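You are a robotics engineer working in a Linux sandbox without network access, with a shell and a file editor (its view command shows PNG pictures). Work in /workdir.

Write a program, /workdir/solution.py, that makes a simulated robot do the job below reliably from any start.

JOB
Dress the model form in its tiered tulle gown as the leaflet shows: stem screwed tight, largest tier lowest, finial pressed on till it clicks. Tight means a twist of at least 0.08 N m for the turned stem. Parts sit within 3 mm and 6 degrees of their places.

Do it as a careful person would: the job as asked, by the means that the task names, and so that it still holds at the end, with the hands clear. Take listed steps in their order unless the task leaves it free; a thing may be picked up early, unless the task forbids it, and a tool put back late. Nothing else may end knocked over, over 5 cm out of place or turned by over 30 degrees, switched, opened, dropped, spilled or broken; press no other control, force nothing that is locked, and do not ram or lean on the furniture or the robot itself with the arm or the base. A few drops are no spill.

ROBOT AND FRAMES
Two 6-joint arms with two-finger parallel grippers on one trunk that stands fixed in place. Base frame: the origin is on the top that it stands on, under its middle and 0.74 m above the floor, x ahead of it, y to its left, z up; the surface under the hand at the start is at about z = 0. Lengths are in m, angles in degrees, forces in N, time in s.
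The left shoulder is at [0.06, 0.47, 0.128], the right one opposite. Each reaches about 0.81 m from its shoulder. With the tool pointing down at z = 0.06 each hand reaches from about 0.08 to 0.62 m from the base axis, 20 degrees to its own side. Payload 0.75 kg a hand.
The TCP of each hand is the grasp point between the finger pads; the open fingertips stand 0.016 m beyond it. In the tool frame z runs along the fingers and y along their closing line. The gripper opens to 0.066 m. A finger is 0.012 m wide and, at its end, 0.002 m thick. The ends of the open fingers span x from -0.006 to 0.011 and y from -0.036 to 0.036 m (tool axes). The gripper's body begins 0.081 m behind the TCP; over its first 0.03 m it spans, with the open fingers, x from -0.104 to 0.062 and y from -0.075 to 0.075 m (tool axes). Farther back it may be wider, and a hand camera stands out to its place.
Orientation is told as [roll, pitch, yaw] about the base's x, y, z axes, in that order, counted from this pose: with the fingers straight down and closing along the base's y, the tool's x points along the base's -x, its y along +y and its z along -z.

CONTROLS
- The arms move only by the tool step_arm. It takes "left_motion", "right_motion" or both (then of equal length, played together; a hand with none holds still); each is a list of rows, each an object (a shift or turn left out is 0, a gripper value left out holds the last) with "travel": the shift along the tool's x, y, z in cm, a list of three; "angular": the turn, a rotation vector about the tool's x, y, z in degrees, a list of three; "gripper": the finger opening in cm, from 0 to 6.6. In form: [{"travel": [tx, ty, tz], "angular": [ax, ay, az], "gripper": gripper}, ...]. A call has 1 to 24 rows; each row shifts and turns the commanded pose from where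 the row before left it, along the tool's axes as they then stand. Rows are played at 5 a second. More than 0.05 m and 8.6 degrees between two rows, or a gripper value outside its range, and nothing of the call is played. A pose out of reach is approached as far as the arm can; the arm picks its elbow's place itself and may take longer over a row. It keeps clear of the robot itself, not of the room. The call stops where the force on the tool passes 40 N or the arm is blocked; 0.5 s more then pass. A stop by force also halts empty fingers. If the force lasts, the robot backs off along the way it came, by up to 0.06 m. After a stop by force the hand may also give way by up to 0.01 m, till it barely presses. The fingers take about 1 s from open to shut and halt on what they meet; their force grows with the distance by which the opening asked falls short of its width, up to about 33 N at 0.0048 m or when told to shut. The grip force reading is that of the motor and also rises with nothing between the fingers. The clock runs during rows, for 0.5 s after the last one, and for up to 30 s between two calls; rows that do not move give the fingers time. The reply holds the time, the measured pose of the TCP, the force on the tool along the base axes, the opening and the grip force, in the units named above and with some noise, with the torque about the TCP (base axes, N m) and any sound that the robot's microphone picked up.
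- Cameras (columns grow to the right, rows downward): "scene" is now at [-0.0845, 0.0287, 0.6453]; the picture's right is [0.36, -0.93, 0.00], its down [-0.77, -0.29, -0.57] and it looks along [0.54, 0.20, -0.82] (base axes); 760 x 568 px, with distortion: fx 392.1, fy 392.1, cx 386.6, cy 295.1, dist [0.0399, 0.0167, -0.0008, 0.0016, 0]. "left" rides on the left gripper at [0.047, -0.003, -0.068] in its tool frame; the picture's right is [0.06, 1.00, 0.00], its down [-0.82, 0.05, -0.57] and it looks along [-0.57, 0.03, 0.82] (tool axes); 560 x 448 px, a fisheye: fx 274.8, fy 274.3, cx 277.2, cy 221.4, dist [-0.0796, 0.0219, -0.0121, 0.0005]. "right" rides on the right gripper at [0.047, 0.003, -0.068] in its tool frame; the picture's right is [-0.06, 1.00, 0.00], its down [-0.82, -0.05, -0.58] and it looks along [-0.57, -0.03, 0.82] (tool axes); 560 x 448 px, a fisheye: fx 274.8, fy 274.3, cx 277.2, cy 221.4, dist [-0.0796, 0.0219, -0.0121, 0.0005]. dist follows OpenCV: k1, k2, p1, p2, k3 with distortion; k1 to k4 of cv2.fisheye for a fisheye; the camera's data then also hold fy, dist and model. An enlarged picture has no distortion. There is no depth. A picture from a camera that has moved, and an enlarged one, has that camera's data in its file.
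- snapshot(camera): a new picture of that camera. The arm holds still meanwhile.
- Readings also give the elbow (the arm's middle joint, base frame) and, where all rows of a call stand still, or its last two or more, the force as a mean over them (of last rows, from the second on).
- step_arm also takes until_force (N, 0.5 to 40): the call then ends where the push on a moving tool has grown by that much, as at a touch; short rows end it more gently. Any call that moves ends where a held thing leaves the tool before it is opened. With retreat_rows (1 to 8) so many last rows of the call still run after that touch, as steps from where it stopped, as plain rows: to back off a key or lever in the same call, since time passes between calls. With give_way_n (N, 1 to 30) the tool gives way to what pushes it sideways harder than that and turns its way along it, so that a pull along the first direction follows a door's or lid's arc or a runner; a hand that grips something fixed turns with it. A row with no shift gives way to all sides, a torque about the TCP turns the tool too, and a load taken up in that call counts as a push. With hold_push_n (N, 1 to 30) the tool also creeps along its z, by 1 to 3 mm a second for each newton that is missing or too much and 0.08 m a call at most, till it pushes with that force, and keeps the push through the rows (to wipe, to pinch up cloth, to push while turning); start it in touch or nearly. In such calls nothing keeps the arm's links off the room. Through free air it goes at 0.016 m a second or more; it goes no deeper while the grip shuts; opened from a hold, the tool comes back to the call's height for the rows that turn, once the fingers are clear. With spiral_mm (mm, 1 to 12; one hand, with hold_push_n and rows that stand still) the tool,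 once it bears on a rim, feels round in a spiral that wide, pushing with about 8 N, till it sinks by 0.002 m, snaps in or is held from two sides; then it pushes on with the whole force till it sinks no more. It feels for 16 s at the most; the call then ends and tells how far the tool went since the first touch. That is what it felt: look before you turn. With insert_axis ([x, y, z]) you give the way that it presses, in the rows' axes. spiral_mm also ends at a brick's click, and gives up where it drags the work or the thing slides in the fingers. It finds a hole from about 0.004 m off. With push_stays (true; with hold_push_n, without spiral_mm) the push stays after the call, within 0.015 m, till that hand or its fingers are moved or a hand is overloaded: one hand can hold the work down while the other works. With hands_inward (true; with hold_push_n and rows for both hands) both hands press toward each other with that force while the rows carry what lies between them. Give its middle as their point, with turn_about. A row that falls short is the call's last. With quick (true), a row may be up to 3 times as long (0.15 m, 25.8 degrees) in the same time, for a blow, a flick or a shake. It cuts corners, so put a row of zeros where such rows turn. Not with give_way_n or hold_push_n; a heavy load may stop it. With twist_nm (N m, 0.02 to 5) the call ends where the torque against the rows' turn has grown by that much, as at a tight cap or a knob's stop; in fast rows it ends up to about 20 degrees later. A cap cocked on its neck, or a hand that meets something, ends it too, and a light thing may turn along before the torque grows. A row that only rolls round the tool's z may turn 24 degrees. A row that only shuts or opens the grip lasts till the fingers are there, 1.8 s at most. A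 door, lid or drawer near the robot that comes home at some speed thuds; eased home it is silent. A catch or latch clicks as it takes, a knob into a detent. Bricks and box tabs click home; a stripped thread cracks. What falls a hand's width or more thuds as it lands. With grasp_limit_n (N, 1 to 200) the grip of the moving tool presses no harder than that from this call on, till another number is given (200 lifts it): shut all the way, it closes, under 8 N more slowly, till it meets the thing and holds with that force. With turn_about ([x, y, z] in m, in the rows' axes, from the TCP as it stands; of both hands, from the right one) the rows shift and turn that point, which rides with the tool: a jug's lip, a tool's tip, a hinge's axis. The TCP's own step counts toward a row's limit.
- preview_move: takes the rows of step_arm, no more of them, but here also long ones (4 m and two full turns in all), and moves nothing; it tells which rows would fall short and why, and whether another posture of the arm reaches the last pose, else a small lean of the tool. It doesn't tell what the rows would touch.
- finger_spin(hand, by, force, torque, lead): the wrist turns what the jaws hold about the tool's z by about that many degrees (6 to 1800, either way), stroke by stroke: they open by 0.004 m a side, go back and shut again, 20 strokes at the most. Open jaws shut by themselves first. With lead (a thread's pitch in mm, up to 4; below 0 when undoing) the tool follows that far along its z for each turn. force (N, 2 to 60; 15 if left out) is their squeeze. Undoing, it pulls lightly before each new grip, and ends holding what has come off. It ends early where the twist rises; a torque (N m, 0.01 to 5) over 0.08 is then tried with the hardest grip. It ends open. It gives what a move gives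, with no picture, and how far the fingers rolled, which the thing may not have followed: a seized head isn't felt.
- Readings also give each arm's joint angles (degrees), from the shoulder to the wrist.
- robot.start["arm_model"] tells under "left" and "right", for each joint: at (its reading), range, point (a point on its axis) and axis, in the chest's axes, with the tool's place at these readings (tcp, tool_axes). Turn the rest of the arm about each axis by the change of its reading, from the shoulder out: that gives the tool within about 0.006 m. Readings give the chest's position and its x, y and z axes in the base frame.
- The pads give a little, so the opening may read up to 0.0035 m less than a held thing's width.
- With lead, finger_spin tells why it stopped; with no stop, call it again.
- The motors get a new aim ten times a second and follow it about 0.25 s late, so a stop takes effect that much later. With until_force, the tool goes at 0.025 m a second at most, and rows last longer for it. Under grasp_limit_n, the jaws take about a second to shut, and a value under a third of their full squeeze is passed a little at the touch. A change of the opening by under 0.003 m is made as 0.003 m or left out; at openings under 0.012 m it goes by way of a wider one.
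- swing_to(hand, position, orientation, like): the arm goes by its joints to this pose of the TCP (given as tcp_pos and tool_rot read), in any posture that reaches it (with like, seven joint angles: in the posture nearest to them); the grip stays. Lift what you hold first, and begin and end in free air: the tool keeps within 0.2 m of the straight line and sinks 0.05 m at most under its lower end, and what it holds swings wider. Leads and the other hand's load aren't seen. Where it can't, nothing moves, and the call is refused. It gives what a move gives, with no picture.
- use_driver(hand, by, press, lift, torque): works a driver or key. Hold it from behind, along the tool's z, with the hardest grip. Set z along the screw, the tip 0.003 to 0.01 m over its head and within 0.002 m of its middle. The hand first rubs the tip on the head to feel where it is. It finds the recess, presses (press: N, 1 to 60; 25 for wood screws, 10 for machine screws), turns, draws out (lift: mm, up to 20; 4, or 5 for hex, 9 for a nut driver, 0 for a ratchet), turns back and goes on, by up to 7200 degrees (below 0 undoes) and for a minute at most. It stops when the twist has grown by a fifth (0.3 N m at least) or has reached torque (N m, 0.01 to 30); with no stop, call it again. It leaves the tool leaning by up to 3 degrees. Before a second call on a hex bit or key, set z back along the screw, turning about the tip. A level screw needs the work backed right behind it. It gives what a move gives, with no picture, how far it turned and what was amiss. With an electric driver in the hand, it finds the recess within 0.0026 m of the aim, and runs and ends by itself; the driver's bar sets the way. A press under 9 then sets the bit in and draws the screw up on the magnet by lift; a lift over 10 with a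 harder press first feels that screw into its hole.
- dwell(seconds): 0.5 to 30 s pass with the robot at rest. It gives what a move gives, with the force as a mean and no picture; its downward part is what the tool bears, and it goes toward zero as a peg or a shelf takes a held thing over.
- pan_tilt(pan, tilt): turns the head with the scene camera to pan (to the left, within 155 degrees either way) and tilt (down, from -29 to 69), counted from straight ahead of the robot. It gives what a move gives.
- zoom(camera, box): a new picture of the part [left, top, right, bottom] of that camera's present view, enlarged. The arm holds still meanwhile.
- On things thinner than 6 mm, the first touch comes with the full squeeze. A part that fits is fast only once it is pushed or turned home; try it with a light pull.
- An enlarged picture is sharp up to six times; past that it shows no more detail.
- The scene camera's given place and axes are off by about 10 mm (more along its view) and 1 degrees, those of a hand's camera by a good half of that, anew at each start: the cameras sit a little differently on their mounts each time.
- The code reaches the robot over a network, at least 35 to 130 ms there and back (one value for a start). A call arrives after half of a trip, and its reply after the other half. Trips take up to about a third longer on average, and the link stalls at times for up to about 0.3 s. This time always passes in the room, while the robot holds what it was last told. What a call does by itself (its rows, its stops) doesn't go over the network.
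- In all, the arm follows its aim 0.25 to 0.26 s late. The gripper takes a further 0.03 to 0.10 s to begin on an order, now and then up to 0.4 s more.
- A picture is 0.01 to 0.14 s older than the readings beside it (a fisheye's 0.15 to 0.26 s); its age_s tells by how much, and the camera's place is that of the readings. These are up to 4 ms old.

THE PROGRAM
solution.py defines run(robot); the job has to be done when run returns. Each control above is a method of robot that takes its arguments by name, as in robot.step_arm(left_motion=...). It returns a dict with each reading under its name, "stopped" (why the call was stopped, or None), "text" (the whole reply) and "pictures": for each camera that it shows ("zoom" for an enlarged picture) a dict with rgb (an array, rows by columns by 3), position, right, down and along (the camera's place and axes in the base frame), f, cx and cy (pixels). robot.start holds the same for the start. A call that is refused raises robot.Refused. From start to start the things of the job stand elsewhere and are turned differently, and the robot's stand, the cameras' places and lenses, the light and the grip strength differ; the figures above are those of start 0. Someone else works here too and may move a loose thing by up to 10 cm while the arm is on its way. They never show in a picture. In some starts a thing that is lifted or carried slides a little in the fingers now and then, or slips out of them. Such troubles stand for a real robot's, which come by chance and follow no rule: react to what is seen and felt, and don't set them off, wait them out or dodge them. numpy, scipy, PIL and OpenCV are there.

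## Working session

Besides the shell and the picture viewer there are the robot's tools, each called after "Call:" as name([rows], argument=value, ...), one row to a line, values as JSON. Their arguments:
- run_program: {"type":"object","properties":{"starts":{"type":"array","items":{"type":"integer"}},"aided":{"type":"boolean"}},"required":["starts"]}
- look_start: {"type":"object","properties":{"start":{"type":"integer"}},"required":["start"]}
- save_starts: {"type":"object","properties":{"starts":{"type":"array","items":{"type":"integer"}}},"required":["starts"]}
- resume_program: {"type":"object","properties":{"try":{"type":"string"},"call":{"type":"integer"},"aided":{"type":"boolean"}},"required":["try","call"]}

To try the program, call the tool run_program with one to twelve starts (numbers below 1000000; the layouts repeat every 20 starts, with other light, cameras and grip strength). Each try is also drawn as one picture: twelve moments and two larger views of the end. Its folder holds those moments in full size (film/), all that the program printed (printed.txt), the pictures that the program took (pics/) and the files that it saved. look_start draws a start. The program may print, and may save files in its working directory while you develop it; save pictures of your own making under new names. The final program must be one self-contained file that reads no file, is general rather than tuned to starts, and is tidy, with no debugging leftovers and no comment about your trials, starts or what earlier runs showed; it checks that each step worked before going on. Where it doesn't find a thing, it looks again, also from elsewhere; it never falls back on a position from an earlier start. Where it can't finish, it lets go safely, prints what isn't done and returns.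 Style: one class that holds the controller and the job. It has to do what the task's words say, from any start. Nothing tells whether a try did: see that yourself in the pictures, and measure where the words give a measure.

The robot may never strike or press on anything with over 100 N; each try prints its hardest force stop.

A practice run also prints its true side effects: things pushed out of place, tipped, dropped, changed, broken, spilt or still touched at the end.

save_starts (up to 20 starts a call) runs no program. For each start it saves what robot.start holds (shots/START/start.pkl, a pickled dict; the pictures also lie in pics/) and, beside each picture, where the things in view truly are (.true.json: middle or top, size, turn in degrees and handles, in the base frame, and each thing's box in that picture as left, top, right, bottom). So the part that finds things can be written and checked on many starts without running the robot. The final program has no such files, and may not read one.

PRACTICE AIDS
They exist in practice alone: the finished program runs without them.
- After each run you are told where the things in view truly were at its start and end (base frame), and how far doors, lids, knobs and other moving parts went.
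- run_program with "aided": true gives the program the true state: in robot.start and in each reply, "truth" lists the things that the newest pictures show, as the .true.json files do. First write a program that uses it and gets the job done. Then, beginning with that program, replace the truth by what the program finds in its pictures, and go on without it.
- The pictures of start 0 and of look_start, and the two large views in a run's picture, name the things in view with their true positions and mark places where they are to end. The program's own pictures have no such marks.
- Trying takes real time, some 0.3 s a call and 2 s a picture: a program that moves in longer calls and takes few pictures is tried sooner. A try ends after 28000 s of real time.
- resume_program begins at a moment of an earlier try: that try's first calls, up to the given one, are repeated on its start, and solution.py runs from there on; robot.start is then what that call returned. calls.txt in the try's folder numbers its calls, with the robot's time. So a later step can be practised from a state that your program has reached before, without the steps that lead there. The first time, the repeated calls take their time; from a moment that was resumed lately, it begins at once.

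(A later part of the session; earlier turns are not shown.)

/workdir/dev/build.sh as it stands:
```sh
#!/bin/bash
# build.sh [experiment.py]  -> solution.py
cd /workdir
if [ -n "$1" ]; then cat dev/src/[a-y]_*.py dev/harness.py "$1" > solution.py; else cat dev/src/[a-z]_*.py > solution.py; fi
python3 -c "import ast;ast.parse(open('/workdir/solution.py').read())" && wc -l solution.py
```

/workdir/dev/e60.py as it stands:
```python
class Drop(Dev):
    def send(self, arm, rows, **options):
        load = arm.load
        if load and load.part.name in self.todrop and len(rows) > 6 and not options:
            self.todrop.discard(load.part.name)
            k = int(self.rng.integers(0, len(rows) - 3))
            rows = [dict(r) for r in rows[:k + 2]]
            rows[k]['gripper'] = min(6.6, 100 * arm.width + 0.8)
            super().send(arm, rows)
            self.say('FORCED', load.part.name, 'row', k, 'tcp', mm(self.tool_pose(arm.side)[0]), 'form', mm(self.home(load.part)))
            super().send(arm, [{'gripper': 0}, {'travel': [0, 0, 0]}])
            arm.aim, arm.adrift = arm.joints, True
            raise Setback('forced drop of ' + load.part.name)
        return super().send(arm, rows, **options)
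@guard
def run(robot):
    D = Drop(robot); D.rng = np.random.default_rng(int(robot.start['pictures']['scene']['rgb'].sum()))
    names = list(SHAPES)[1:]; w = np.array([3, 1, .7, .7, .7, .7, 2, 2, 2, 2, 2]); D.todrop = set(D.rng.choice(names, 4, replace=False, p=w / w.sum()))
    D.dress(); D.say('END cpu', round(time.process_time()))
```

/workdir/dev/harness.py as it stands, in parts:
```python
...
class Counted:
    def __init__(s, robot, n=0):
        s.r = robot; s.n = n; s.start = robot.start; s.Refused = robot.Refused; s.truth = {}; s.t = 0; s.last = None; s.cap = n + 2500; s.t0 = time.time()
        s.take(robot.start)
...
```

Call:
run_program(starts=[213,214,215,216,217,218,219,220,221,222,223,224])

```text
start 213: the program ran to its end; ended at 783 s after 657 calls; force stops 0; side effects: none; picture: runs/067_start213/film.png
truly, at the start (base frame, m): model form foot middle [0.304, 0.102, 0.017], turned -88.0 degrees; hoop cage middle [0.274, -0.087, 0.038], turned 13.0 degrees; largest tulle tier middle [0.405, 0.482, 0.056], turned 25.0 degrees; large tulle tier middle [0.408, 0.273, 0.046], turned 97.0 degrees; medium tulle tier middle [0.475, -0.148, 0.04], turned -145.0 degrees; small tulle tier middle [0.457, 0.044, 0.033], turned 95.0 degrees; satin sash middle [0.123, 0.279, 0.014], turned 22.0 degrees; model bodice middle [0.192, 0.371, 0.04], turned 173.0 degrees; neck ruff middle [0.197, 0.518, 0.006], turned 173.0 degrees; pearl choker middle [0.252, 0.207, 0.004], turned 36.0 degrees; turned stem middle [0.114, 0.192, 0.014], turned 127.0 degrees; neck finial middle [0.264, 0.353, 0.01], turned 8.0 degrees; feed block middle [0.445, -0.5, 0.027], turned -90.0 degrees; rubber buffer middle [0.295, -0.418, 0.007], turned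 -90.0 degrees; thumb nut middle [0.445, -0.595, 0.008], turned 90.0 degrees; fluter yoke middle [0.39, -0.325, 0.014], turned -90.0 degrees
truly, at the end (base frame, m): model form foot middle [0.304, 0.102, 0.017], turned -88.0 degrees; hoop cage middle [0.304, 0.102, 0.058], turned 24.0 degrees; largest tulle tier middle [0.305, 0.102, 0.062], turned -35.0 degrees; large tulle tier middle [0.304, 0.102, 0.094], turned 66.0 degrees; medium tulle tier middle [0.304, 0.102, 0.123], turned -115.0 degrees; small tulle tier middle [0.305, 0.102, 0.152], turned 45.0 degrees; satin sash middle [0.305, 0.102, 0.186], turned 11.0 degrees; model bodice middle [0.305, 0.103, 0.228], turned 152.0 degrees; neck ruff middle [0.305, 0.102, 0.246], turned 106.0 degrees; pearl choker middle [0.304, 0.101, 0.255], turned -36.0 degrees; turned stem middle [0.304, 0.102, 0.046], turned -50.0 degrees; neck finial middle [0.305, 0.102, 0.273], turned 115.0 degrees; rubber buffer middle [0.295, -0.418, 0.007], turned -90.0 degrees; feed block middle [0.445, -0.5, 0.027], turned -90.0 degrees; half bearing middle [0.22, -0.418, 0.008], turned -90.0 degrees; rubber buffer middle [0.295, -0.362, 0.007], turned -90.0 degrees
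Setback: the left arm stopped: stopped in row 24 (left hand): the held thing left the tool; the commanded pose is now the measured one
The form is dressed.

start 214: the program ran to its end; ended at 855 s after 906 calls; force stops 0; side effects: none; picture: runs/067_start214/film.png
truly, at the start (base frame, m): model form foot middle [0.338, 0.088, 0.017], turned -85.0 degrees; hoop cage middle [0.186, -0.087, 0.038], turned 155.0 degrees; largest tulle tier middle [0.416, 0.479, 0.056], turned 87.0 degrees; large tulle tier middle [0.417, 0.267, 0.046], turned 164.0 degrees; medium tulle tier middle [0.412, -0.088, 0.04], turned 30.0 degrees; small tulle tier middle [0.465, 0.08, 0.033], turned 90.0 degrees; satin sash middle [0.15, 0.241, 0.014], turned 4.0 degrees; model bodice middle [0.072, 0.225, 0.04], turned 20.0 degrees; neck ruff middle [0.021, 0.321, 0.006], turned -108.0 degrees; pearl choker middle [0.137, 0.045, 0.004], turned 9.0 degrees; turned stem middle [0.226, 0.201, 0.014], turned 107.0 degrees; neck finial middle [0.281, 0.302, 0.01], turned -177.0 degrees; feed block middle [0.445, -0.5, 0.027], turned -90.0 degrees; rubber buffer middle [0.295, -0.418, 0.007], turned -90.0 degrees; thumb nut middle [0.445, -0.595, 0.008], turned 90.0 degrees; fluter yoke middle [0.39, -0.325, 0.014], turned -90.0 degrees
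truly, at the end (base frame, m): model form foot middle [0.338, 0.087, 0.017], turned -86.0 degrees; largest tulle tier middle [0.338, 0.087, 0.062], turned 36.0 degrees; large tulle tier middle [0.339, 0.087, 0.094], turned 143.0 degrees; medium tulle tier middle [0.338, 0.087, 0.123], turned 29.0 degrees; small tulle tier middle [0.338, 0.087, 0.152], turned 50.0 degrees; satin sash middle [0.338, 0.087, 0.186], turned -25.0 degrees; model bodice middle [0.339, 0.087, 0.228], turned 61.0 degrees; neck ruff middle [0.338, 0.087, 0.246], turned 154.0 degrees; pearl choker middle [0.338, 0.087, 0.255], turned 41.0 degrees; turned stem middle [0.338, 0.087, 0.046], turned -93.0 degrees; neck finial middle [0.338, 0.087, 0.273], turned 147.0 degrees; rubber buffer middle [0.295, -0.418, 0.007], turned -90.0 degrees; feed block middle [0.445, -0.5, 0.027], turned -90.0 degrees; half bearing middle [0.22, -0.418, 0.008], turned -90.0 degrees; rubber buffer middle [0.295, -0.362, 0.007], turned -90.0 degrees; half bearing middle [0.22, -0.362, 0.008], turned -90.0 degrees
The form is dressed.

start 215: the program ran to its end; ended at 785 s after 625 calls; force stops 0; side effects: none; picture: runs/067_start215/film.png
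truly, at the start (base frame, m): model form foot middle [0.3, 0.08, 0.017], turned -99.0 degrees; hoop cage middle [0.207, -0.093, 0.038], turned -43.0 degrees; largest tulle tier middle [0.407, 0.452, 0.056], turned 94.0 degrees; large tulle tier middle [0.442, 0.234, 0.046], turned 90.0 degrees; medium tulle tier middle [0.433, -0.08, 0.04], turned 94.0 degrees; small tulle tier middle [0.442, 0.079, 0.033], turned -80.0 degrees; satin sash middle [0.299, 0.267, 0.014], turned -165.0 degrees; model bodice middle [0.203, 0.337, 0.04], turned 162.0 degrees; neck ruff middle [0.244, 0.428, 0.006], turned -54.0 degrees; pearl choker middle [0.317, 0.182, 0.004], turned -37.0 degrees; turned stem middle [0.191, 0.179, 0.014], turned -94.0 degrees; neck finial middle [0.243, 0.213, 0.01], turned 74.0 degrees; feed block middle [0.445, -0.5, 0.027], turned -90.0 degrees; rubber buffer middle [0.295, -0.418, 0.007], turned -90.0 degrees; thumb nut middle [0.445, -0.595, 0.008], turned 90.0 degrees; fluter yoke middle [0.39, -0.325, 0.014], turned -90.0 degrees
truly, at the end (base frame, m): model form foot middle [0.3, 0.079, 0.017], turned -100.0 degrees; hoop cage middle [0.3, 0.079, 0.058], turned -26.0 degrees; largest tulle tier middle [0.301, 0.079, 0.062], turned 34.0 degrees; large tulle tier middle [0.301, 0.079, 0.094], turned 50.0 degrees; medium tulle tier middle [0.301, 0.079, 0.123], turned 113.0 degrees; small tulle tier middle [0.301, 0.079, 0.152], turned -51.0 degrees; satin sash middle [0.301, 0.079, 0.186], turned 135.0 degrees; model bodice middle [0.302, 0.08, 0.228], turned 142.0 degrees; neck ruff middle [0.301, 0.079, 0.246], turned -83.0 degrees; pearl choker middle [0.3, 0.079, 0.255], turned 97.0 degrees; turned stem middle [0.3, 0.079, 0.046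], turned -82.0 degrees; neck finial middle [0.301, 0.079, 0.273], turned 131.0 degrees; rubber buffer middle [0.295, -0.418, 0.007], turned -90.0 degrees; half bearing middle [0.22, -0.418, 0.008], turned -90.0 degrees; feed block middle [0.445, -0.5, 0.027], turned -90.0 degrees; rubber buffer middle [0.295, -0.362, 0.007], turned -90.0 degrees
The form is dressed.

start 216: the program ran to its end; ended at 827 s after 874 calls; force stops 0; side effects: none; picture: runs/067_start216/film.png
truly, at the start (base frame, m): model form foot middle [0.322, 0.076, 0.017], turned -10.0 degrees; hoop cage middle [0.155, -0.143, 0.038], turned 87.0 degrees; largest tulle tier middle [0.43, 0.44, 0.056], turned 90.0 degrees; large tulle tier middle [0.436, 0.239, 0.046], turned 91.0 degrees; medium tulle tier middle [0.451, -0.133, 0.04], turned 93.0 degrees; small tulle tier middle [0.46, 0.078, 0.033], turned 86.0 degrees; satin sash middle [0.269, 0.368, 0.014], turned -161.0 degrees; model bodice middle [0.249, 0.217, 0.04], turned -3.0 degrees; neck ruff middle [0.248, 0.467, 0.006], turned -86.0 degrees; pearl choker middle [0.224, 0.023, 0.004], turned 61.0 degrees; turned stem middle [0.158, 0.365, 0.014], turned -60.0 degrees; neck finial middle [0.312, 0.42, 0.01], turned -174.0 degrees; feed block middle [0.445, -0.5, 0.027], turned -90.0 degrees; rubber buffer middle [0.295, -0.418, 0.007], turned -90.0 degrees; thumb nut middle [0.445, -0.595, 0.008], turned 90.0 degrees; fluter yoke middle [0.39, -0.325, 0.014], turned -90.0 degrees
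truly, at the end (base frame, m): model form foot middle [0.322, 0.076, 0.017], turned -10.0 degrees; hoop cage middle [0.322, 0.076, 0.058], turned 67.0 degrees; largest tulle tier middle [0.322, 0.075, 0.062], turned 40.0 degrees; large tulle tier middle [0.322, 0.076, 0.094], turned 50.0 degrees; medium tulle tier middle [0.322, 0.076, 0.123], turned 113.0 degrees; small tulle tier middle [0.322, 0.076, 0.152], turned 116.0 degrees; satin sash middle [0.322, 0.076, 0.186], turned 118.0 degrees; model bodice middle [0.321, 0.074, 0.228], turned -4.0 degrees; neck ruff middle [0.321, 0.075, 0.246], turned -145.0 degrees; pearl choker middle [0.321, 0.076, 0.255], turned 10.0 degrees; turned stem middle [0.322, 0.076, 0.046], turned -29.0 degrees; neck finial middle [0.321, 0.076, 0.273], turned 107.0 degrees; rubber buffer middle [0.295, -0.418, 0.007], turned -90.0 degrees; feed block middle [0.445, -0.5, 0.027], turned -90.0 degrees; half bearing middle [0.22, -0.418, 0.008], turned -90.0 degrees; rubber buffer middle [0.295, -0.362, 0.007], turned -90.0 degrees
The form is dressed.

start 217: the program ran to its end; ended at 807 s after 842 calls; force stops 0; side effects: none; picture: runs/067_start217/film.png
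truly, at the start (base frame, m): model form foot middle [0.284, 0.057, 0.017], turned -88.0 degrees; hoop cage middle [0.219, -0.125, 0.038], turned -52.0 degrees; largest tulle tier middle [0.363, 0.459, 0.056], turned -121.0 degrees; large tulle tier middle [0.431, 0.25, 0.046], turned 90.0 degrees; medium tulle tier middle [0.401, -0.136, 0.04], turned -111.0 degrees; small tulle tier middle [0.423, 0.056, 0.033], turned -11.0 degrees; satin sash middle [0.126, 0.007, 0.014], turned -14.0 degrees; model bodice middle [0.077, 0.186, 0.04], turned -71.0 degrees; neck ruff middle [0.309, 0.25, 0.006], turned -175.0 degrees; pearl choker middle [0.292, 0.143, 0.004], turned 171.0 degrees; turned stem middle [0.214, 0.256, 0.014], turned 154.0 degrees; neck finial middle [0.201, 0.491, 0.01], turned -109.0 degrees; double bearing middle [0.295, -0.25, 0.015], turned -90.0 degrees; half bearing middle [0.22, -0.25, 0.008], turned -90.0 degrees; double bearing middle [0.295, -0.306, 0.015], turned -90.0 degrees; half bearing middle [0.22, -0.306, 0.008], turned -90.0 degrees
truly, at the end (base frame, m): model form foot middle [0.284, 0.056, 0.017], turned -88.0 degrees; hoop cage middle [0.285, 0.055, 0.058], turned -41.0 degrees; largest tulle tier middle [0.285, 0.055, 0.062], turned 180.0 degrees; large tulle tier middle [0.285, 0.055, 0.094], turned 60.0 degrees; medium tulle tier middle [0.285, 0.056, 0.123], turned -91.0 degrees; small tulle tier middle [0.285, 0.056, 0.152], turned -21.0 degrees; satin sash middle [0.285, 0.055, 0.186], turned -84.0 degrees; model bodice middle [0.284, 0.054, 0.228], turned -51.0 degrees; neck ruff middle [0.285, 0.055, 0.246], turned 165.0 degrees; pearl choker middle [0.285, 0.056, 0.255], turned -160.0 degrees; turned stem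 middle [0.284, 0.056, 0.046], turned -169.0 degrees; neck finial middle [0.285, 0.055, 0.273], turned 137.0 degrees; rubber buffer middle [0.295, -0.418, 0.007], turned -90.0 degrees; feed block middle [0.445, -0.5, 0.027], turned -90.0 degrees; half bearing middle [0.22, -0.418, 0.008], turned -90.0 degrees; rubber buffer middle [0.295, -0.362, 0.007], turned -90.0 degrees
The form is dressed.

start 218: the program ran to its end; ended at 727 s after 631 calls; force stops 0; side effects: none; picture: runs/067_start218/film.png
truly, at the start (base frame, m): model form foot middle [0.282, 0.074, 0.017], turned -93.0 degrees; hoop cage middle [0.207, -0.124, 0.038], turned -60.0 degrees; largest tulle tier middle [0.425, 0.442, 0.056], turned 86.0 degrees; large tulle tier middle [0.44, 0.255, 0.046], turned 90.0 degrees; medium tulle tier middle [0.381, -0.15, 0.04], turned -170.0 degrees; small tulle tier middle [0.442, 0.089, 0.033], turned 158.0 degrees; satin sash middle [0.221, 0.341, 0.014], turned 159.0 degrees; model bodice middle [0.162, 0.074, 0.04], turned -48.0 degrees; neck ruff middle [0.175, 0.189, 0.006], turned -117.0 degrees; pearl choker middle [0.317, 0.233, 0.004], turned -66.0 degrees; turned stem middle [0.281, 0.336, 0.014], turned -170.0 degrees; neck finial middle [0.081, 0.171, 0.01], turned 25.0 degrees; feed block middle [0.445, -0.5, 0.027], turned -90.0 degrees; rubber buffer middle [0.295, -0.418, 0.007], turned -90.0 degrees; thumb nut middle [0.445, -0.595, 0.008], turned 90.0 degrees; fluter yoke middle [0.39, -0.325, 0.014], turned -90.0 degrees
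truly, at the end (base frame, m): model form foot middle [0.283, 0.073, 0.017], turned -94.0 degrees; largest tulle tier middle [0.283, 0.072, 0.062], turned 26.0 degrees; large tulle tier middle [0.283, 0.073, 0.094], turned 48.0 degrees; medium tulle tier middle [0.283, 0.073, 0.123], turned -139.0 degrees; small tulle tier middle [0.283, 0.072, 0.152], turned 179.0 degrees; satin sash middle [0.283, 0.072, 0.186], turned 140.0 degrees; model bodice middle [0.282, 0.072, 0.228], turned -41.0 degrees; neck ruff middle [0.283, 0.073, 0.246], turned -127.0 degrees; pearl choker middle [0.283, 0.073, 0.255], turned -104.0 degrees; turned stem middle [0.283, 0.073, 0.046], turned 104.0 degrees; neck finial middle [0.283, 0.072, 0.273], turned 123.0 degrees; rubber buffer middle [0.295, -0.418, 0.007], turned -90.0 degrees; half bearing middle [0.22, -0.418, 0.008], turned -90.0 degrees; feed block middle [0.445, -0.5, 0.027], turned -90.0 degrees; rubber buffer middle [0.295, -0.362, 0.007], turned -90.0 degrees; half bearing middle [0.22, -0.362, 0.008], turned -90.0 degrees
The form is dressed.

start 219: the program ran to its end; ended at 874 s after 1005 calls; force stops 0; side effects: none; picture: runs/067_start219/film.png
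truly, at the start (base frame, m): model form foot middle [0.32, 0.072, 0.017], turned 95.0 degrees; hoop cage middle [0.226, -0.102, 0.038], turned -106.0 degrees; largest tulle tier middle [0.494, 0.462, 0.056], turned -72.0 degrees; large tulle tier middle [0.42, 0.247, 0.046], turned 89.0 degrees; medium tulle tier middle [0.422, -0.115, 0.04], turned -114.0 degrees; small tulle tier middle [0.448, 0.059, 0.033], turned 90.0 degrees; satin sash middle [0.285, 0.257, 0.014], turned -51.0 degrees; model bodice middle [0.181, 0.547, 0.04], turned -129.0 degrees; neck ruff middle [0.181, 0.302, 0.006], turned 100.0 degrees; pearl choker middle [0.197, 0.015, 0.004], turned -152.0 degrees; turned stem middle [0.296, 0.175, 0.014], turned 68.0 degrees; neck finial middle [0.139, 0.123, 0.01], turned 129.0 degrees; feed block middle [0.445, -0.5, 0.027], turned -90.0 degrees; rubber buffer middle [0.295, -0.418, 0.007], turned -90.0 degrees; thumb nut middle [0.445, -0.595, 0.008], turned 90.0 degrees; fluter yoke middle [0.39, -0.325, 0.014], turned -90.0 degrees
truly, at the end (base frame, m): model form foot middle [0.32, 0.071, 0.017], turned 95.0 degrees; hoop cage middle [0.321, 0.071, 0.058], turned -107.0 degrees; largest tulle tier middle [0.321, 0.071, 0.062], turned -122.0 degrees; large tulle tier middle [0.321, 0.071, 0.094], turned 69.0 degrees; medium tulle tier middle [0.321, 0.071, 0.123], turned -94.0 degrees; small tulle tier middle [0.321, 0.071, 0.152], turned 80.0 degrees; satin sash middle [0.321, 0.071, 0.186], turned -42.0 degrees; model bodice middle [0.321, 0.072, 0.228], turned 150.0 degrees; neck ruff middle [0.321, 0.071, 0.246], turned 100.0 degrees; pearl choker middle [0.32, 0.071, 0.255], turned 108.0 degrees; turned stem middle [0.32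, 0.071, 0.046], turned 103.0 degrees; neck finial middle [0.321, 0.071, 0.273], turned 134.0 degrees; rubber buffer middle [0.295, -0.418, 0.007], turned -90.0 degrees; feed block middle [0.445, -0.5, 0.027], turned -90.0 degrees; half bearing middle [0.22, -0.418, 0.008], turned -90.0 degrees; rubber buffer middle [0.295, -0.362, 0.007], turned -90.0 degrees
The form is dressed.

start 220: the program ran to its end; ended at 789 s after 1031 calls; force stops 0; side effects: none; picture: runs/067_start220/film.png
truly, at the start (base frame, m): model form foot middle [0.288, 0.11, 0.017], turned -93.0 degrees; hoop cage middle [0.185, -0.145, 0.038], turned 103.0 degrees; largest tulle tier middle [0.391, 0.477, 0.056], turned -140.0 degrees; large tulle tier middle [0.442, 0.234, 0.046], turned 90.0 degrees; medium tulle tier middle [0.421, -0.079, 0.04], turned -79.0 degrees; small tulle tier middle [0.444, 0.072, 0.033], turned 84.0 degrees; satin sash middle [0.279, 0.29, 0.014], turned 141.0 degrees; model bodice middle [0.134, 0.168, 0.04], turned 169.0 degrees; neck ruff middle [0.18, 0.36, 0.006], turned 26.0 degrees; pearl choker middle [0.125, 0.066, 0.004], turned -38.0 degrees; turned stem middle [0.263, 0.007, 0.014], turned 19.0 degrees; neck finial middle [0.199, 0.258, 0.01], turned -110.0 degrees; feed block middle [0.445, -0.5, 0.027], turned -90.0 degrees; rubber buffer middle [0.295, -0.418, 0.007], turned -90.0 degrees; thumb nut middle [0.445, -0.595, 0.008], turned 90.0 degrees; fluter yoke middle [0.39, -0.325, 0.014], turned -90.0 degrees
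truly, at the end (base frame, m): model form foot middle [0.289, 0.108, 0.017], turned -94.0 degrees; hoop cage middle [0.29, 0.108, 0.058], turned 123.0 degrees; largest tulle tier middle [0.29, 0.108, 0.062], turned 159.0 degrees; large tulle tier middle [0.29, 0.108, 0.094], turned 50.0 degrees; medium tulle tier middle [0.29, 0.108, 0.123], turned -79.0 degrees; small tulle tier middle [0.29, 0.108, 0.152], turned 124.0 degrees; satin sash middle [0.29, 0.108, 0.186], turned 101.0 degrees; model bodice middle [0.289, 0.109, 0.228], turned -160.0 degrees; neck ruff middle [0.289, 0.108, 0.246], turned 7.0 degrees; pearl choker middle [0.289, 0.108, 0.255], turned -19.0 degrees; turned stem middle [0.289, 0.108, 0.046], turned -102.0 degrees; neck finial middle [0.289, 0.108, 0.273], turned 105.0 degrees; rubber buffer middle [0.295, -0.418, 0.007], turned -90.0 degrees; half bearing middle [0.22, -0.418, 0.008], turned -90.0 degrees; feed block middle [0.445, -0.5, 0.027], turned -90.0 degrees; rubber buffer middle [0.295, -0.362, 0.007], turned -90.0 degrees
The form is dressed.

start 221: the program ran to its end; ended at 688 s after 604 calls; force stops 0; side effects: none; picture: runs/067_start221/film.png
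truly, at the start (base frame, m): model form foot middle [0.241, 0.108, 0.017], turned 173.0 degrees; hoop cage middle [0.136, -0.07, 0.038], turned -27.0 degrees; largest tulle tier middle [0.435, 0.428, 0.056], turned 90.0 degrees; large tulle tier middle [0.429, 0.243, 0.046], turned 82.0 degrees; medium tulle tier middle [0.416, -0.099, 0.04], turned 28.0 degrees; small tulle tier middle [0.384, 0.067, 0.033], turned 76.0 degrees; satin sash middle [0.213, 0.243, 0.014], turned 139.0 degrees; model bodice middle [0.102, 0.139, 0.04], turned -157.0 degrees; neck ruff middle [0.273, 0.328, 0.006], turned -10.0 degrees; pearl choker middle [0.293, 0.219, 0.004], turned 167.0 degrees; turned stem middle [0.099, 0.232, 0.014], turned 59.0 degrees; neck finial middle [0.275, 0.442, 0.01], turned 143.0 degrees; feed block middle [0.445, -0.5, 0.027], turned -90.0 degrees; rubber buffer middle [0.295, -0.418, 0.007], turned -90.0 degrees; thumb nut middle [0.445, -0.595, 0.008], turned 90.0 degrees; fluter yoke middle [0.39, -0.325, 0.014], turned -90.0 degrees
truly, at the end (base frame, m): model form foot middle [0.241, 0.107, 0.017], turned 172.0 degrees; hoop cage middle [0.241, 0.107, 0.058], turned -48.0 degrees; largest tulle tier middle [0.241, 0.107, 0.062], turned 41.0 degrees; large tulle tier middle [0.241, 0.107, 0.094], turned 51.0 degrees; medium tulle tier middle [0.241, 0.107, 0.123], turned 47.0 degrees; small tulle tier middle [0.241, 0.107, 0.152], turned 54.0 degrees; satin sash middle [0.241, 0.107, 0.186], turned 149.0 degrees; model bodice middle [0.24, 0.108, 0.228], turned -130.0 degrees; neck ruff middle [0.241, 0.107, 0.246], turned -39.0 degrees; pearl choker middle [0.241, 0.107, 0.255], turned -4.0 degrees; turned stem middle [0.241, 0.107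, 0.046], turned 98.0 degrees; neck finial middle [0.241, 0.107, 0.273], turned 106.0 degrees; rubber buffer middle [0.295, -0.418, 0.007], turned -90.0 degrees; half bearing middle [0.22, -0.418, 0.008], turned -90.0 degrees; feed block middle [0.445, -0.5, 0.027], turned -90.0 degrees; rubber buffer middle [0.295, -0.362, 0.007], turned -90.0 degrees
The form is dressed.

start 222: the program ran to its end; ended at 726 s after 827 calls; force stops 0; side effects: none; picture: runs/067_start222/film.png
truly, at the start (base frame, m): model form foot middle [0.196, 0.177, 0.017], turned -154.0 degrees; hoop cage middle [0.318, -0.026, 0.038], turned -122.0 degrees; largest tulle tier middle [0.411, 0.437, 0.056], turned 90.0 degrees; large tulle tier middle [0.44, 0.255, 0.046], turned 90.0 degrees; medium tulle tier middle [0.514, -0.116, 0.04], turned -170.0 degrees; small tulle tier middle [0.465, 0.08, 0.033], turned 90.0 degrees; satin sash middle [0.312, 0.149, 0.014], turned 130.0 degrees; model bodice middle [0.255, 0.498, 0.04], turned 170.0 degrees; neck ruff middle [0.065, 0.335, 0.006], turned 69.0 degrees; pearl choker middle [0.093, 0.077, 0.004], turned -96.0 degrees; turned stem middle [0.258, 0.325, 0.014], turned 68.0 degrees; neck finial middle [0.264, 0.425, 0.01], turned -85.0 degrees; feed block middle [0.445, -0.5, 0.027], turned -90.0 degrees; rubber buffer middle [0.295, -0.418, 0.007], turned -90.0 degrees; thumb nut middle [0.445, -0.595, 0.008], turned 90.0 degrees; fluter yoke middle [0.39, -0.325, 0.014], turned -90.0 degrees
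truly, at the end (base frame, m): model form foot middle [0.197, 0.176, 0.017], turned -155.0 degrees; hoop cage middle [0.197, 0.176, 0.058], turned -129.0 degrees; largest tulle tier middle [0.197, 0.175, 0.062], turned 16.0 degrees; large tulle tier middle [0.197, 0.175, 0.094], turned 50.0 degrees; medium tulle tier middle [0.197, 0.175, 0.123], turned -168.0 degrees; small tulle tier middle [0.197, 0.176, 0.152], turned 59.0 degrees; satin sash middle [0.197, 0.175, 0.186], turned 79.0 degrees; model bodice middle [0.198, 0.175, 0.228], turned 90.0 degrees; neck ruff middle [0.197, 0.176, 0.246], turned 80.0 degrees; pearl choker middle [0.197, 0.175, 0.255], turned 162.0 degrees; turned stem middle [0.197, 0.176, 0.046], turned 80.0 degrees; neck finial middle [0.197, 0.175, 0.273], turned 128.0 degrees; rubber buffer middle [0.295, -0.418, 0.007], turned -90.0 degrees; feed block middle [0.445, -0.5, 0.027], turned -90.0 degrees; half bearing middle [0.22, -0.418, 0.008], turned -90.0 degrees; rubber buffer middle [0.295, -0.362, 0.007], turned -90.0 degrees
The form is dressed.

start 223: the program ran to its end; ended at 838 s after 704 calls; force stops 0; side effects: none; picture: runs/067_start223/film.png
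truly, at the start (base frame, m): model form foot middle [0.273, 0.075, 0.017], turned -2.0 degrees; hoop cage middle [0.269, -0.127, 0.038], turned -45.0 degrees; largest tulle tier middle [0.386, 0.451, 0.056], turned 89.0 degrees; large tulle tier middle [0.44, 0.255, 0.046], turned 90.0 degrees; medium tulle tier middle [0.47, -0.157, 0.04], turned 106.0 degrees; small tulle tier middle [0.413, 0.036, 0.033], turned 65.0 degrees; satin sash middle [0.189, 0.306, 0.014], turned -99.0 degrees; model bodice middle [0.247, 0.428, 0.04], turned -16.0 degrees; neck ruff middle [0.294, 0.269, 0.006], turned -112.0 degrees; pearl choker middle [0.153, 0.047, 0.004], turned -27.0 degrees; turned stem middle [0.316, 0.188, 0.014], turned -135.0 degrees; neck finial middle [0.209, 0.246, 0.01], turned -149.0 degrees; feed block middle [0.445, -0.5, 0.027], turned -90.0 degrees; rubber buffer middle [0.295, -0.418, 0.007], turned -90.0 degrees; thumb nut middle [0.445, -0.595, 0.008], turned 90.0 degrees; fluter yoke middle [0.39, -0.325, 0.014], turned -90.0 degrees
truly, at the end (base frame, m): model form foot middle [0.274, 0.075, 0.017], turned -4.0 degrees; hoop cage middle [0.274, 0.074, 0.058], turned -35.0 degrees; largest tulle tier middle [0.273, 0.074, 0.062], turned 29.0 degrees; large tulle tier middle [0.273, 0.074, 0.094], turned 50.0 degrees; medium tulle tier middle [0.273, 0.074, 0.123], turned 136.0 degrees; small tulle tier middle [0.273, 0.074, 0.152], turned 106.0 degrees; satin sash middle [0.274, 0.074, 0.186], turned -128.0 degrees; model bodice middle [0.273, 0.073, 0.228], turned -65.0 degrees; neck ruff middle [0.274, 0.074, 0.246], turned -131.0 degrees; pearl choker middle [0.275, 0.074, 0.255], turned 24.0 degrees; turned stem middle [0.274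, 0.075, 0.046], turned 131.0 degrees; neck finial middle [0.274, 0.074, 0.273], turned 135.0 degrees; rubber buffer middle [0.295, -0.418, 0.007], turned -90.0 degrees; half bearing middle [0.22, -0.418, 0.008], turned -90.0 degrees; feed block middle [0.445, -0.5, 0.027], turned -90.0 degrees; rubber buffer middle [0.295, -0.362, 0.007], turned -90.0 degrees
The form is dressed.

start 224: the program ran to its end; ended at 775 s after 939 calls; force stops 0; side effects: none; picture: runs/067_start224/film.png
truly, at the start (base frame, m): model form foot middle [0.317, 0.054, 0.017], turned -115.0 degrees; hoop cage middle [0.153, 0.089, 0.038], turned -87.0 degrees; largest tulle tier middle [0.436, 0.455, 0.056], turned 88.0 degrees; large tulle tier middle [0.396, 0.231, 0.046], turned 84.0 degrees; medium tulle tier middle [0.316, -0.138, 0.04], turned 108.0 degrees; small tulle tier middle [0.456, 0.08, 0.033], turned 88.0 degrees; satin sash middle [0.208, 0.202, 0.014], turned 132.0 degrees; model bodice middle [0.271, 0.381, 0.04], turned 176.0 degrees; neck ruff middle [0.092, 0.283, 0.006], turned 114.0 degrees; pearl choker middle [0.271, 0.284, 0.004], turned -110.0 degrees; turned stem middle [0.189, 0.314, 0.014], turned -19.0 degrees; neck finial middle [0.285, 0.467, 0.01], turned 63.0 degrees; feed block middle [0.445, -0.5, 0.027], turned -90.0 degrees; rubber buffer middle [0.295, -0.418, 0.007], turned -90.0 degrees; thumb nut middle [0.445, -0.595, 0.008], turned 90.0 degrees; fluter yoke middle [0.39, -0.325, 0.014], turned -90.0 degrees
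truly, at the end (base frame, m): model form foot middle [0.317, 0.053, 0.017], turned -115.0 degrees; hoop cage middle [0.317, 0.053, 0.058], turned -91.0 degrees; largest tulle tier middle [0.318, 0.053, 0.062], turned 28.0 degrees; large tulle tier middle [0.318, 0.053, 0.094], turned 64.0 degrees; medium tulle tier middle [0.318, 0.053, 0.123], turned 118.0 degrees; small tulle tier middle [0.318, 0.053, 0.152], turned 109.0 degrees; satin sash middle [0.318, 0.053, 0.186], turned 132.0 degrees; model bodice middle [0.318, 0.053, 0.228], turned 137.0 degrees; neck ruff middle [0.318, 0.053, 0.246], turned 156.0 degrees; pearl choker middle [0.317, 0.052, 0.255], turned -130.0 degrees; turned stem middle [0.317, 0.053, 0.046], turned -39.0 degrees; neck finial middle [0.318, 0.052, 0.273], turned 136.0 degrees; rubber buffer middle [0.295, -0.418, 0.007], turned -90.0 degrees; feed block middle [0.445, -0.5, 0.027], turned -90.0 degrees; half bearing middle [0.22, -0.418, 0.008], turned -90.0 degrees; rubber buffer middle [0.295, -0.362, 0.007], turned -90.0 degrees
The form is dressed.
```

View /workdir/runs/067_start213/film.png

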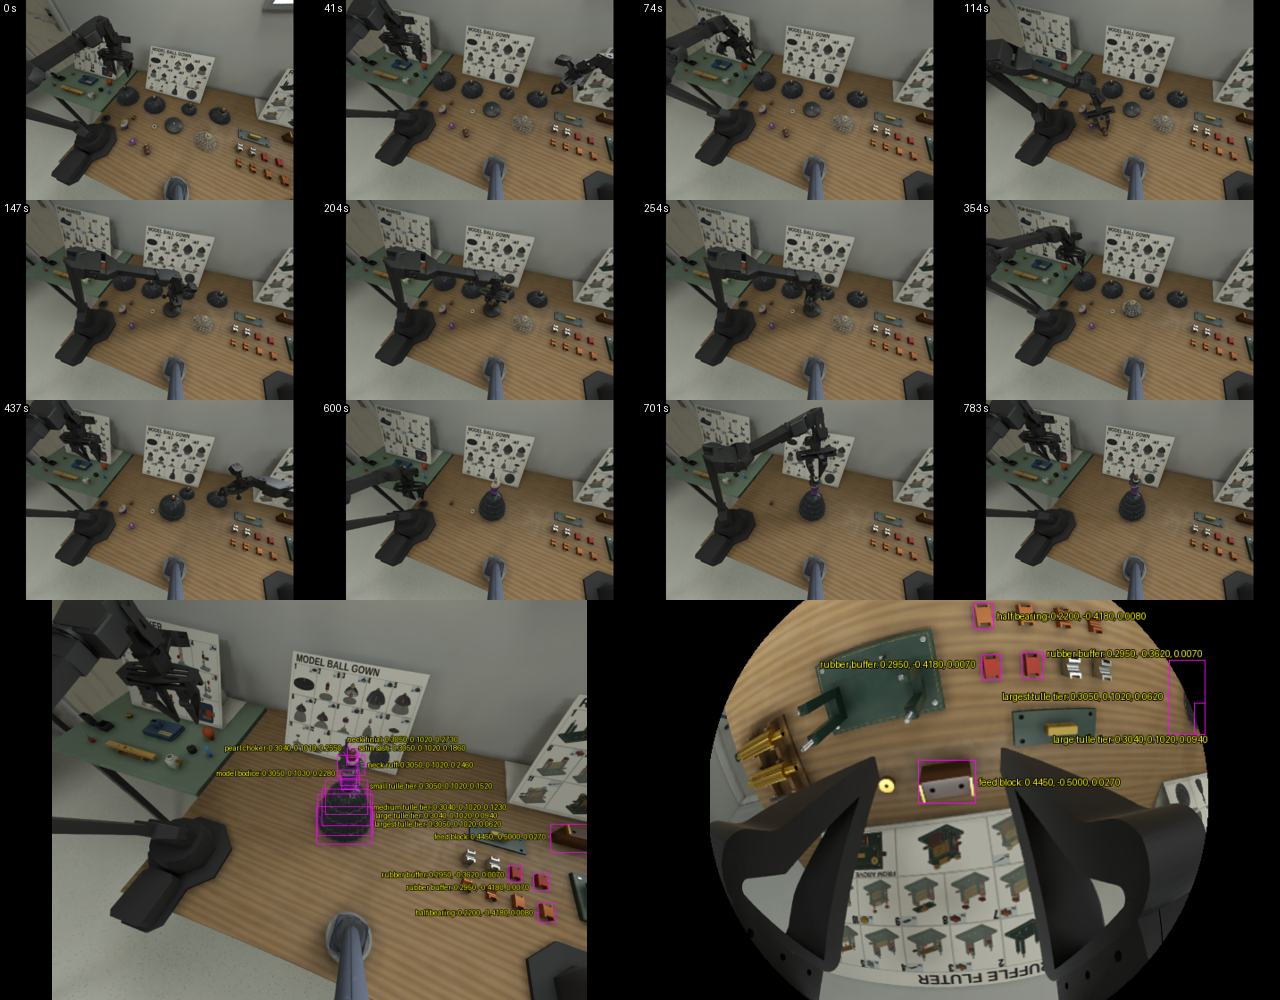

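```bash
cd /workdir; sed -i 's/s.cap = n + 2500/s.cap = n + 2000/' dev/harness.py; sed -e 's/w = np.array(\[3, 1, .7, .7, .7, .7, 2, 2, 2, 2, 2\])/w = np.array([1, 2, 2, 2, 2, 2, 1, 1, 1, 1, 1.])/' -e 's/names, 4,/names, 3,/' dev/e60.py > dev/e61.py; dev/build.sh dev/e61.py; grep -n "harness cap" solution.py | cut -c1-140
```

```text
1975 solution.py
1830:            if s.n > s.cap or time.time() - s.t0 > 1800: raise RuntimeError('harness cap')
```

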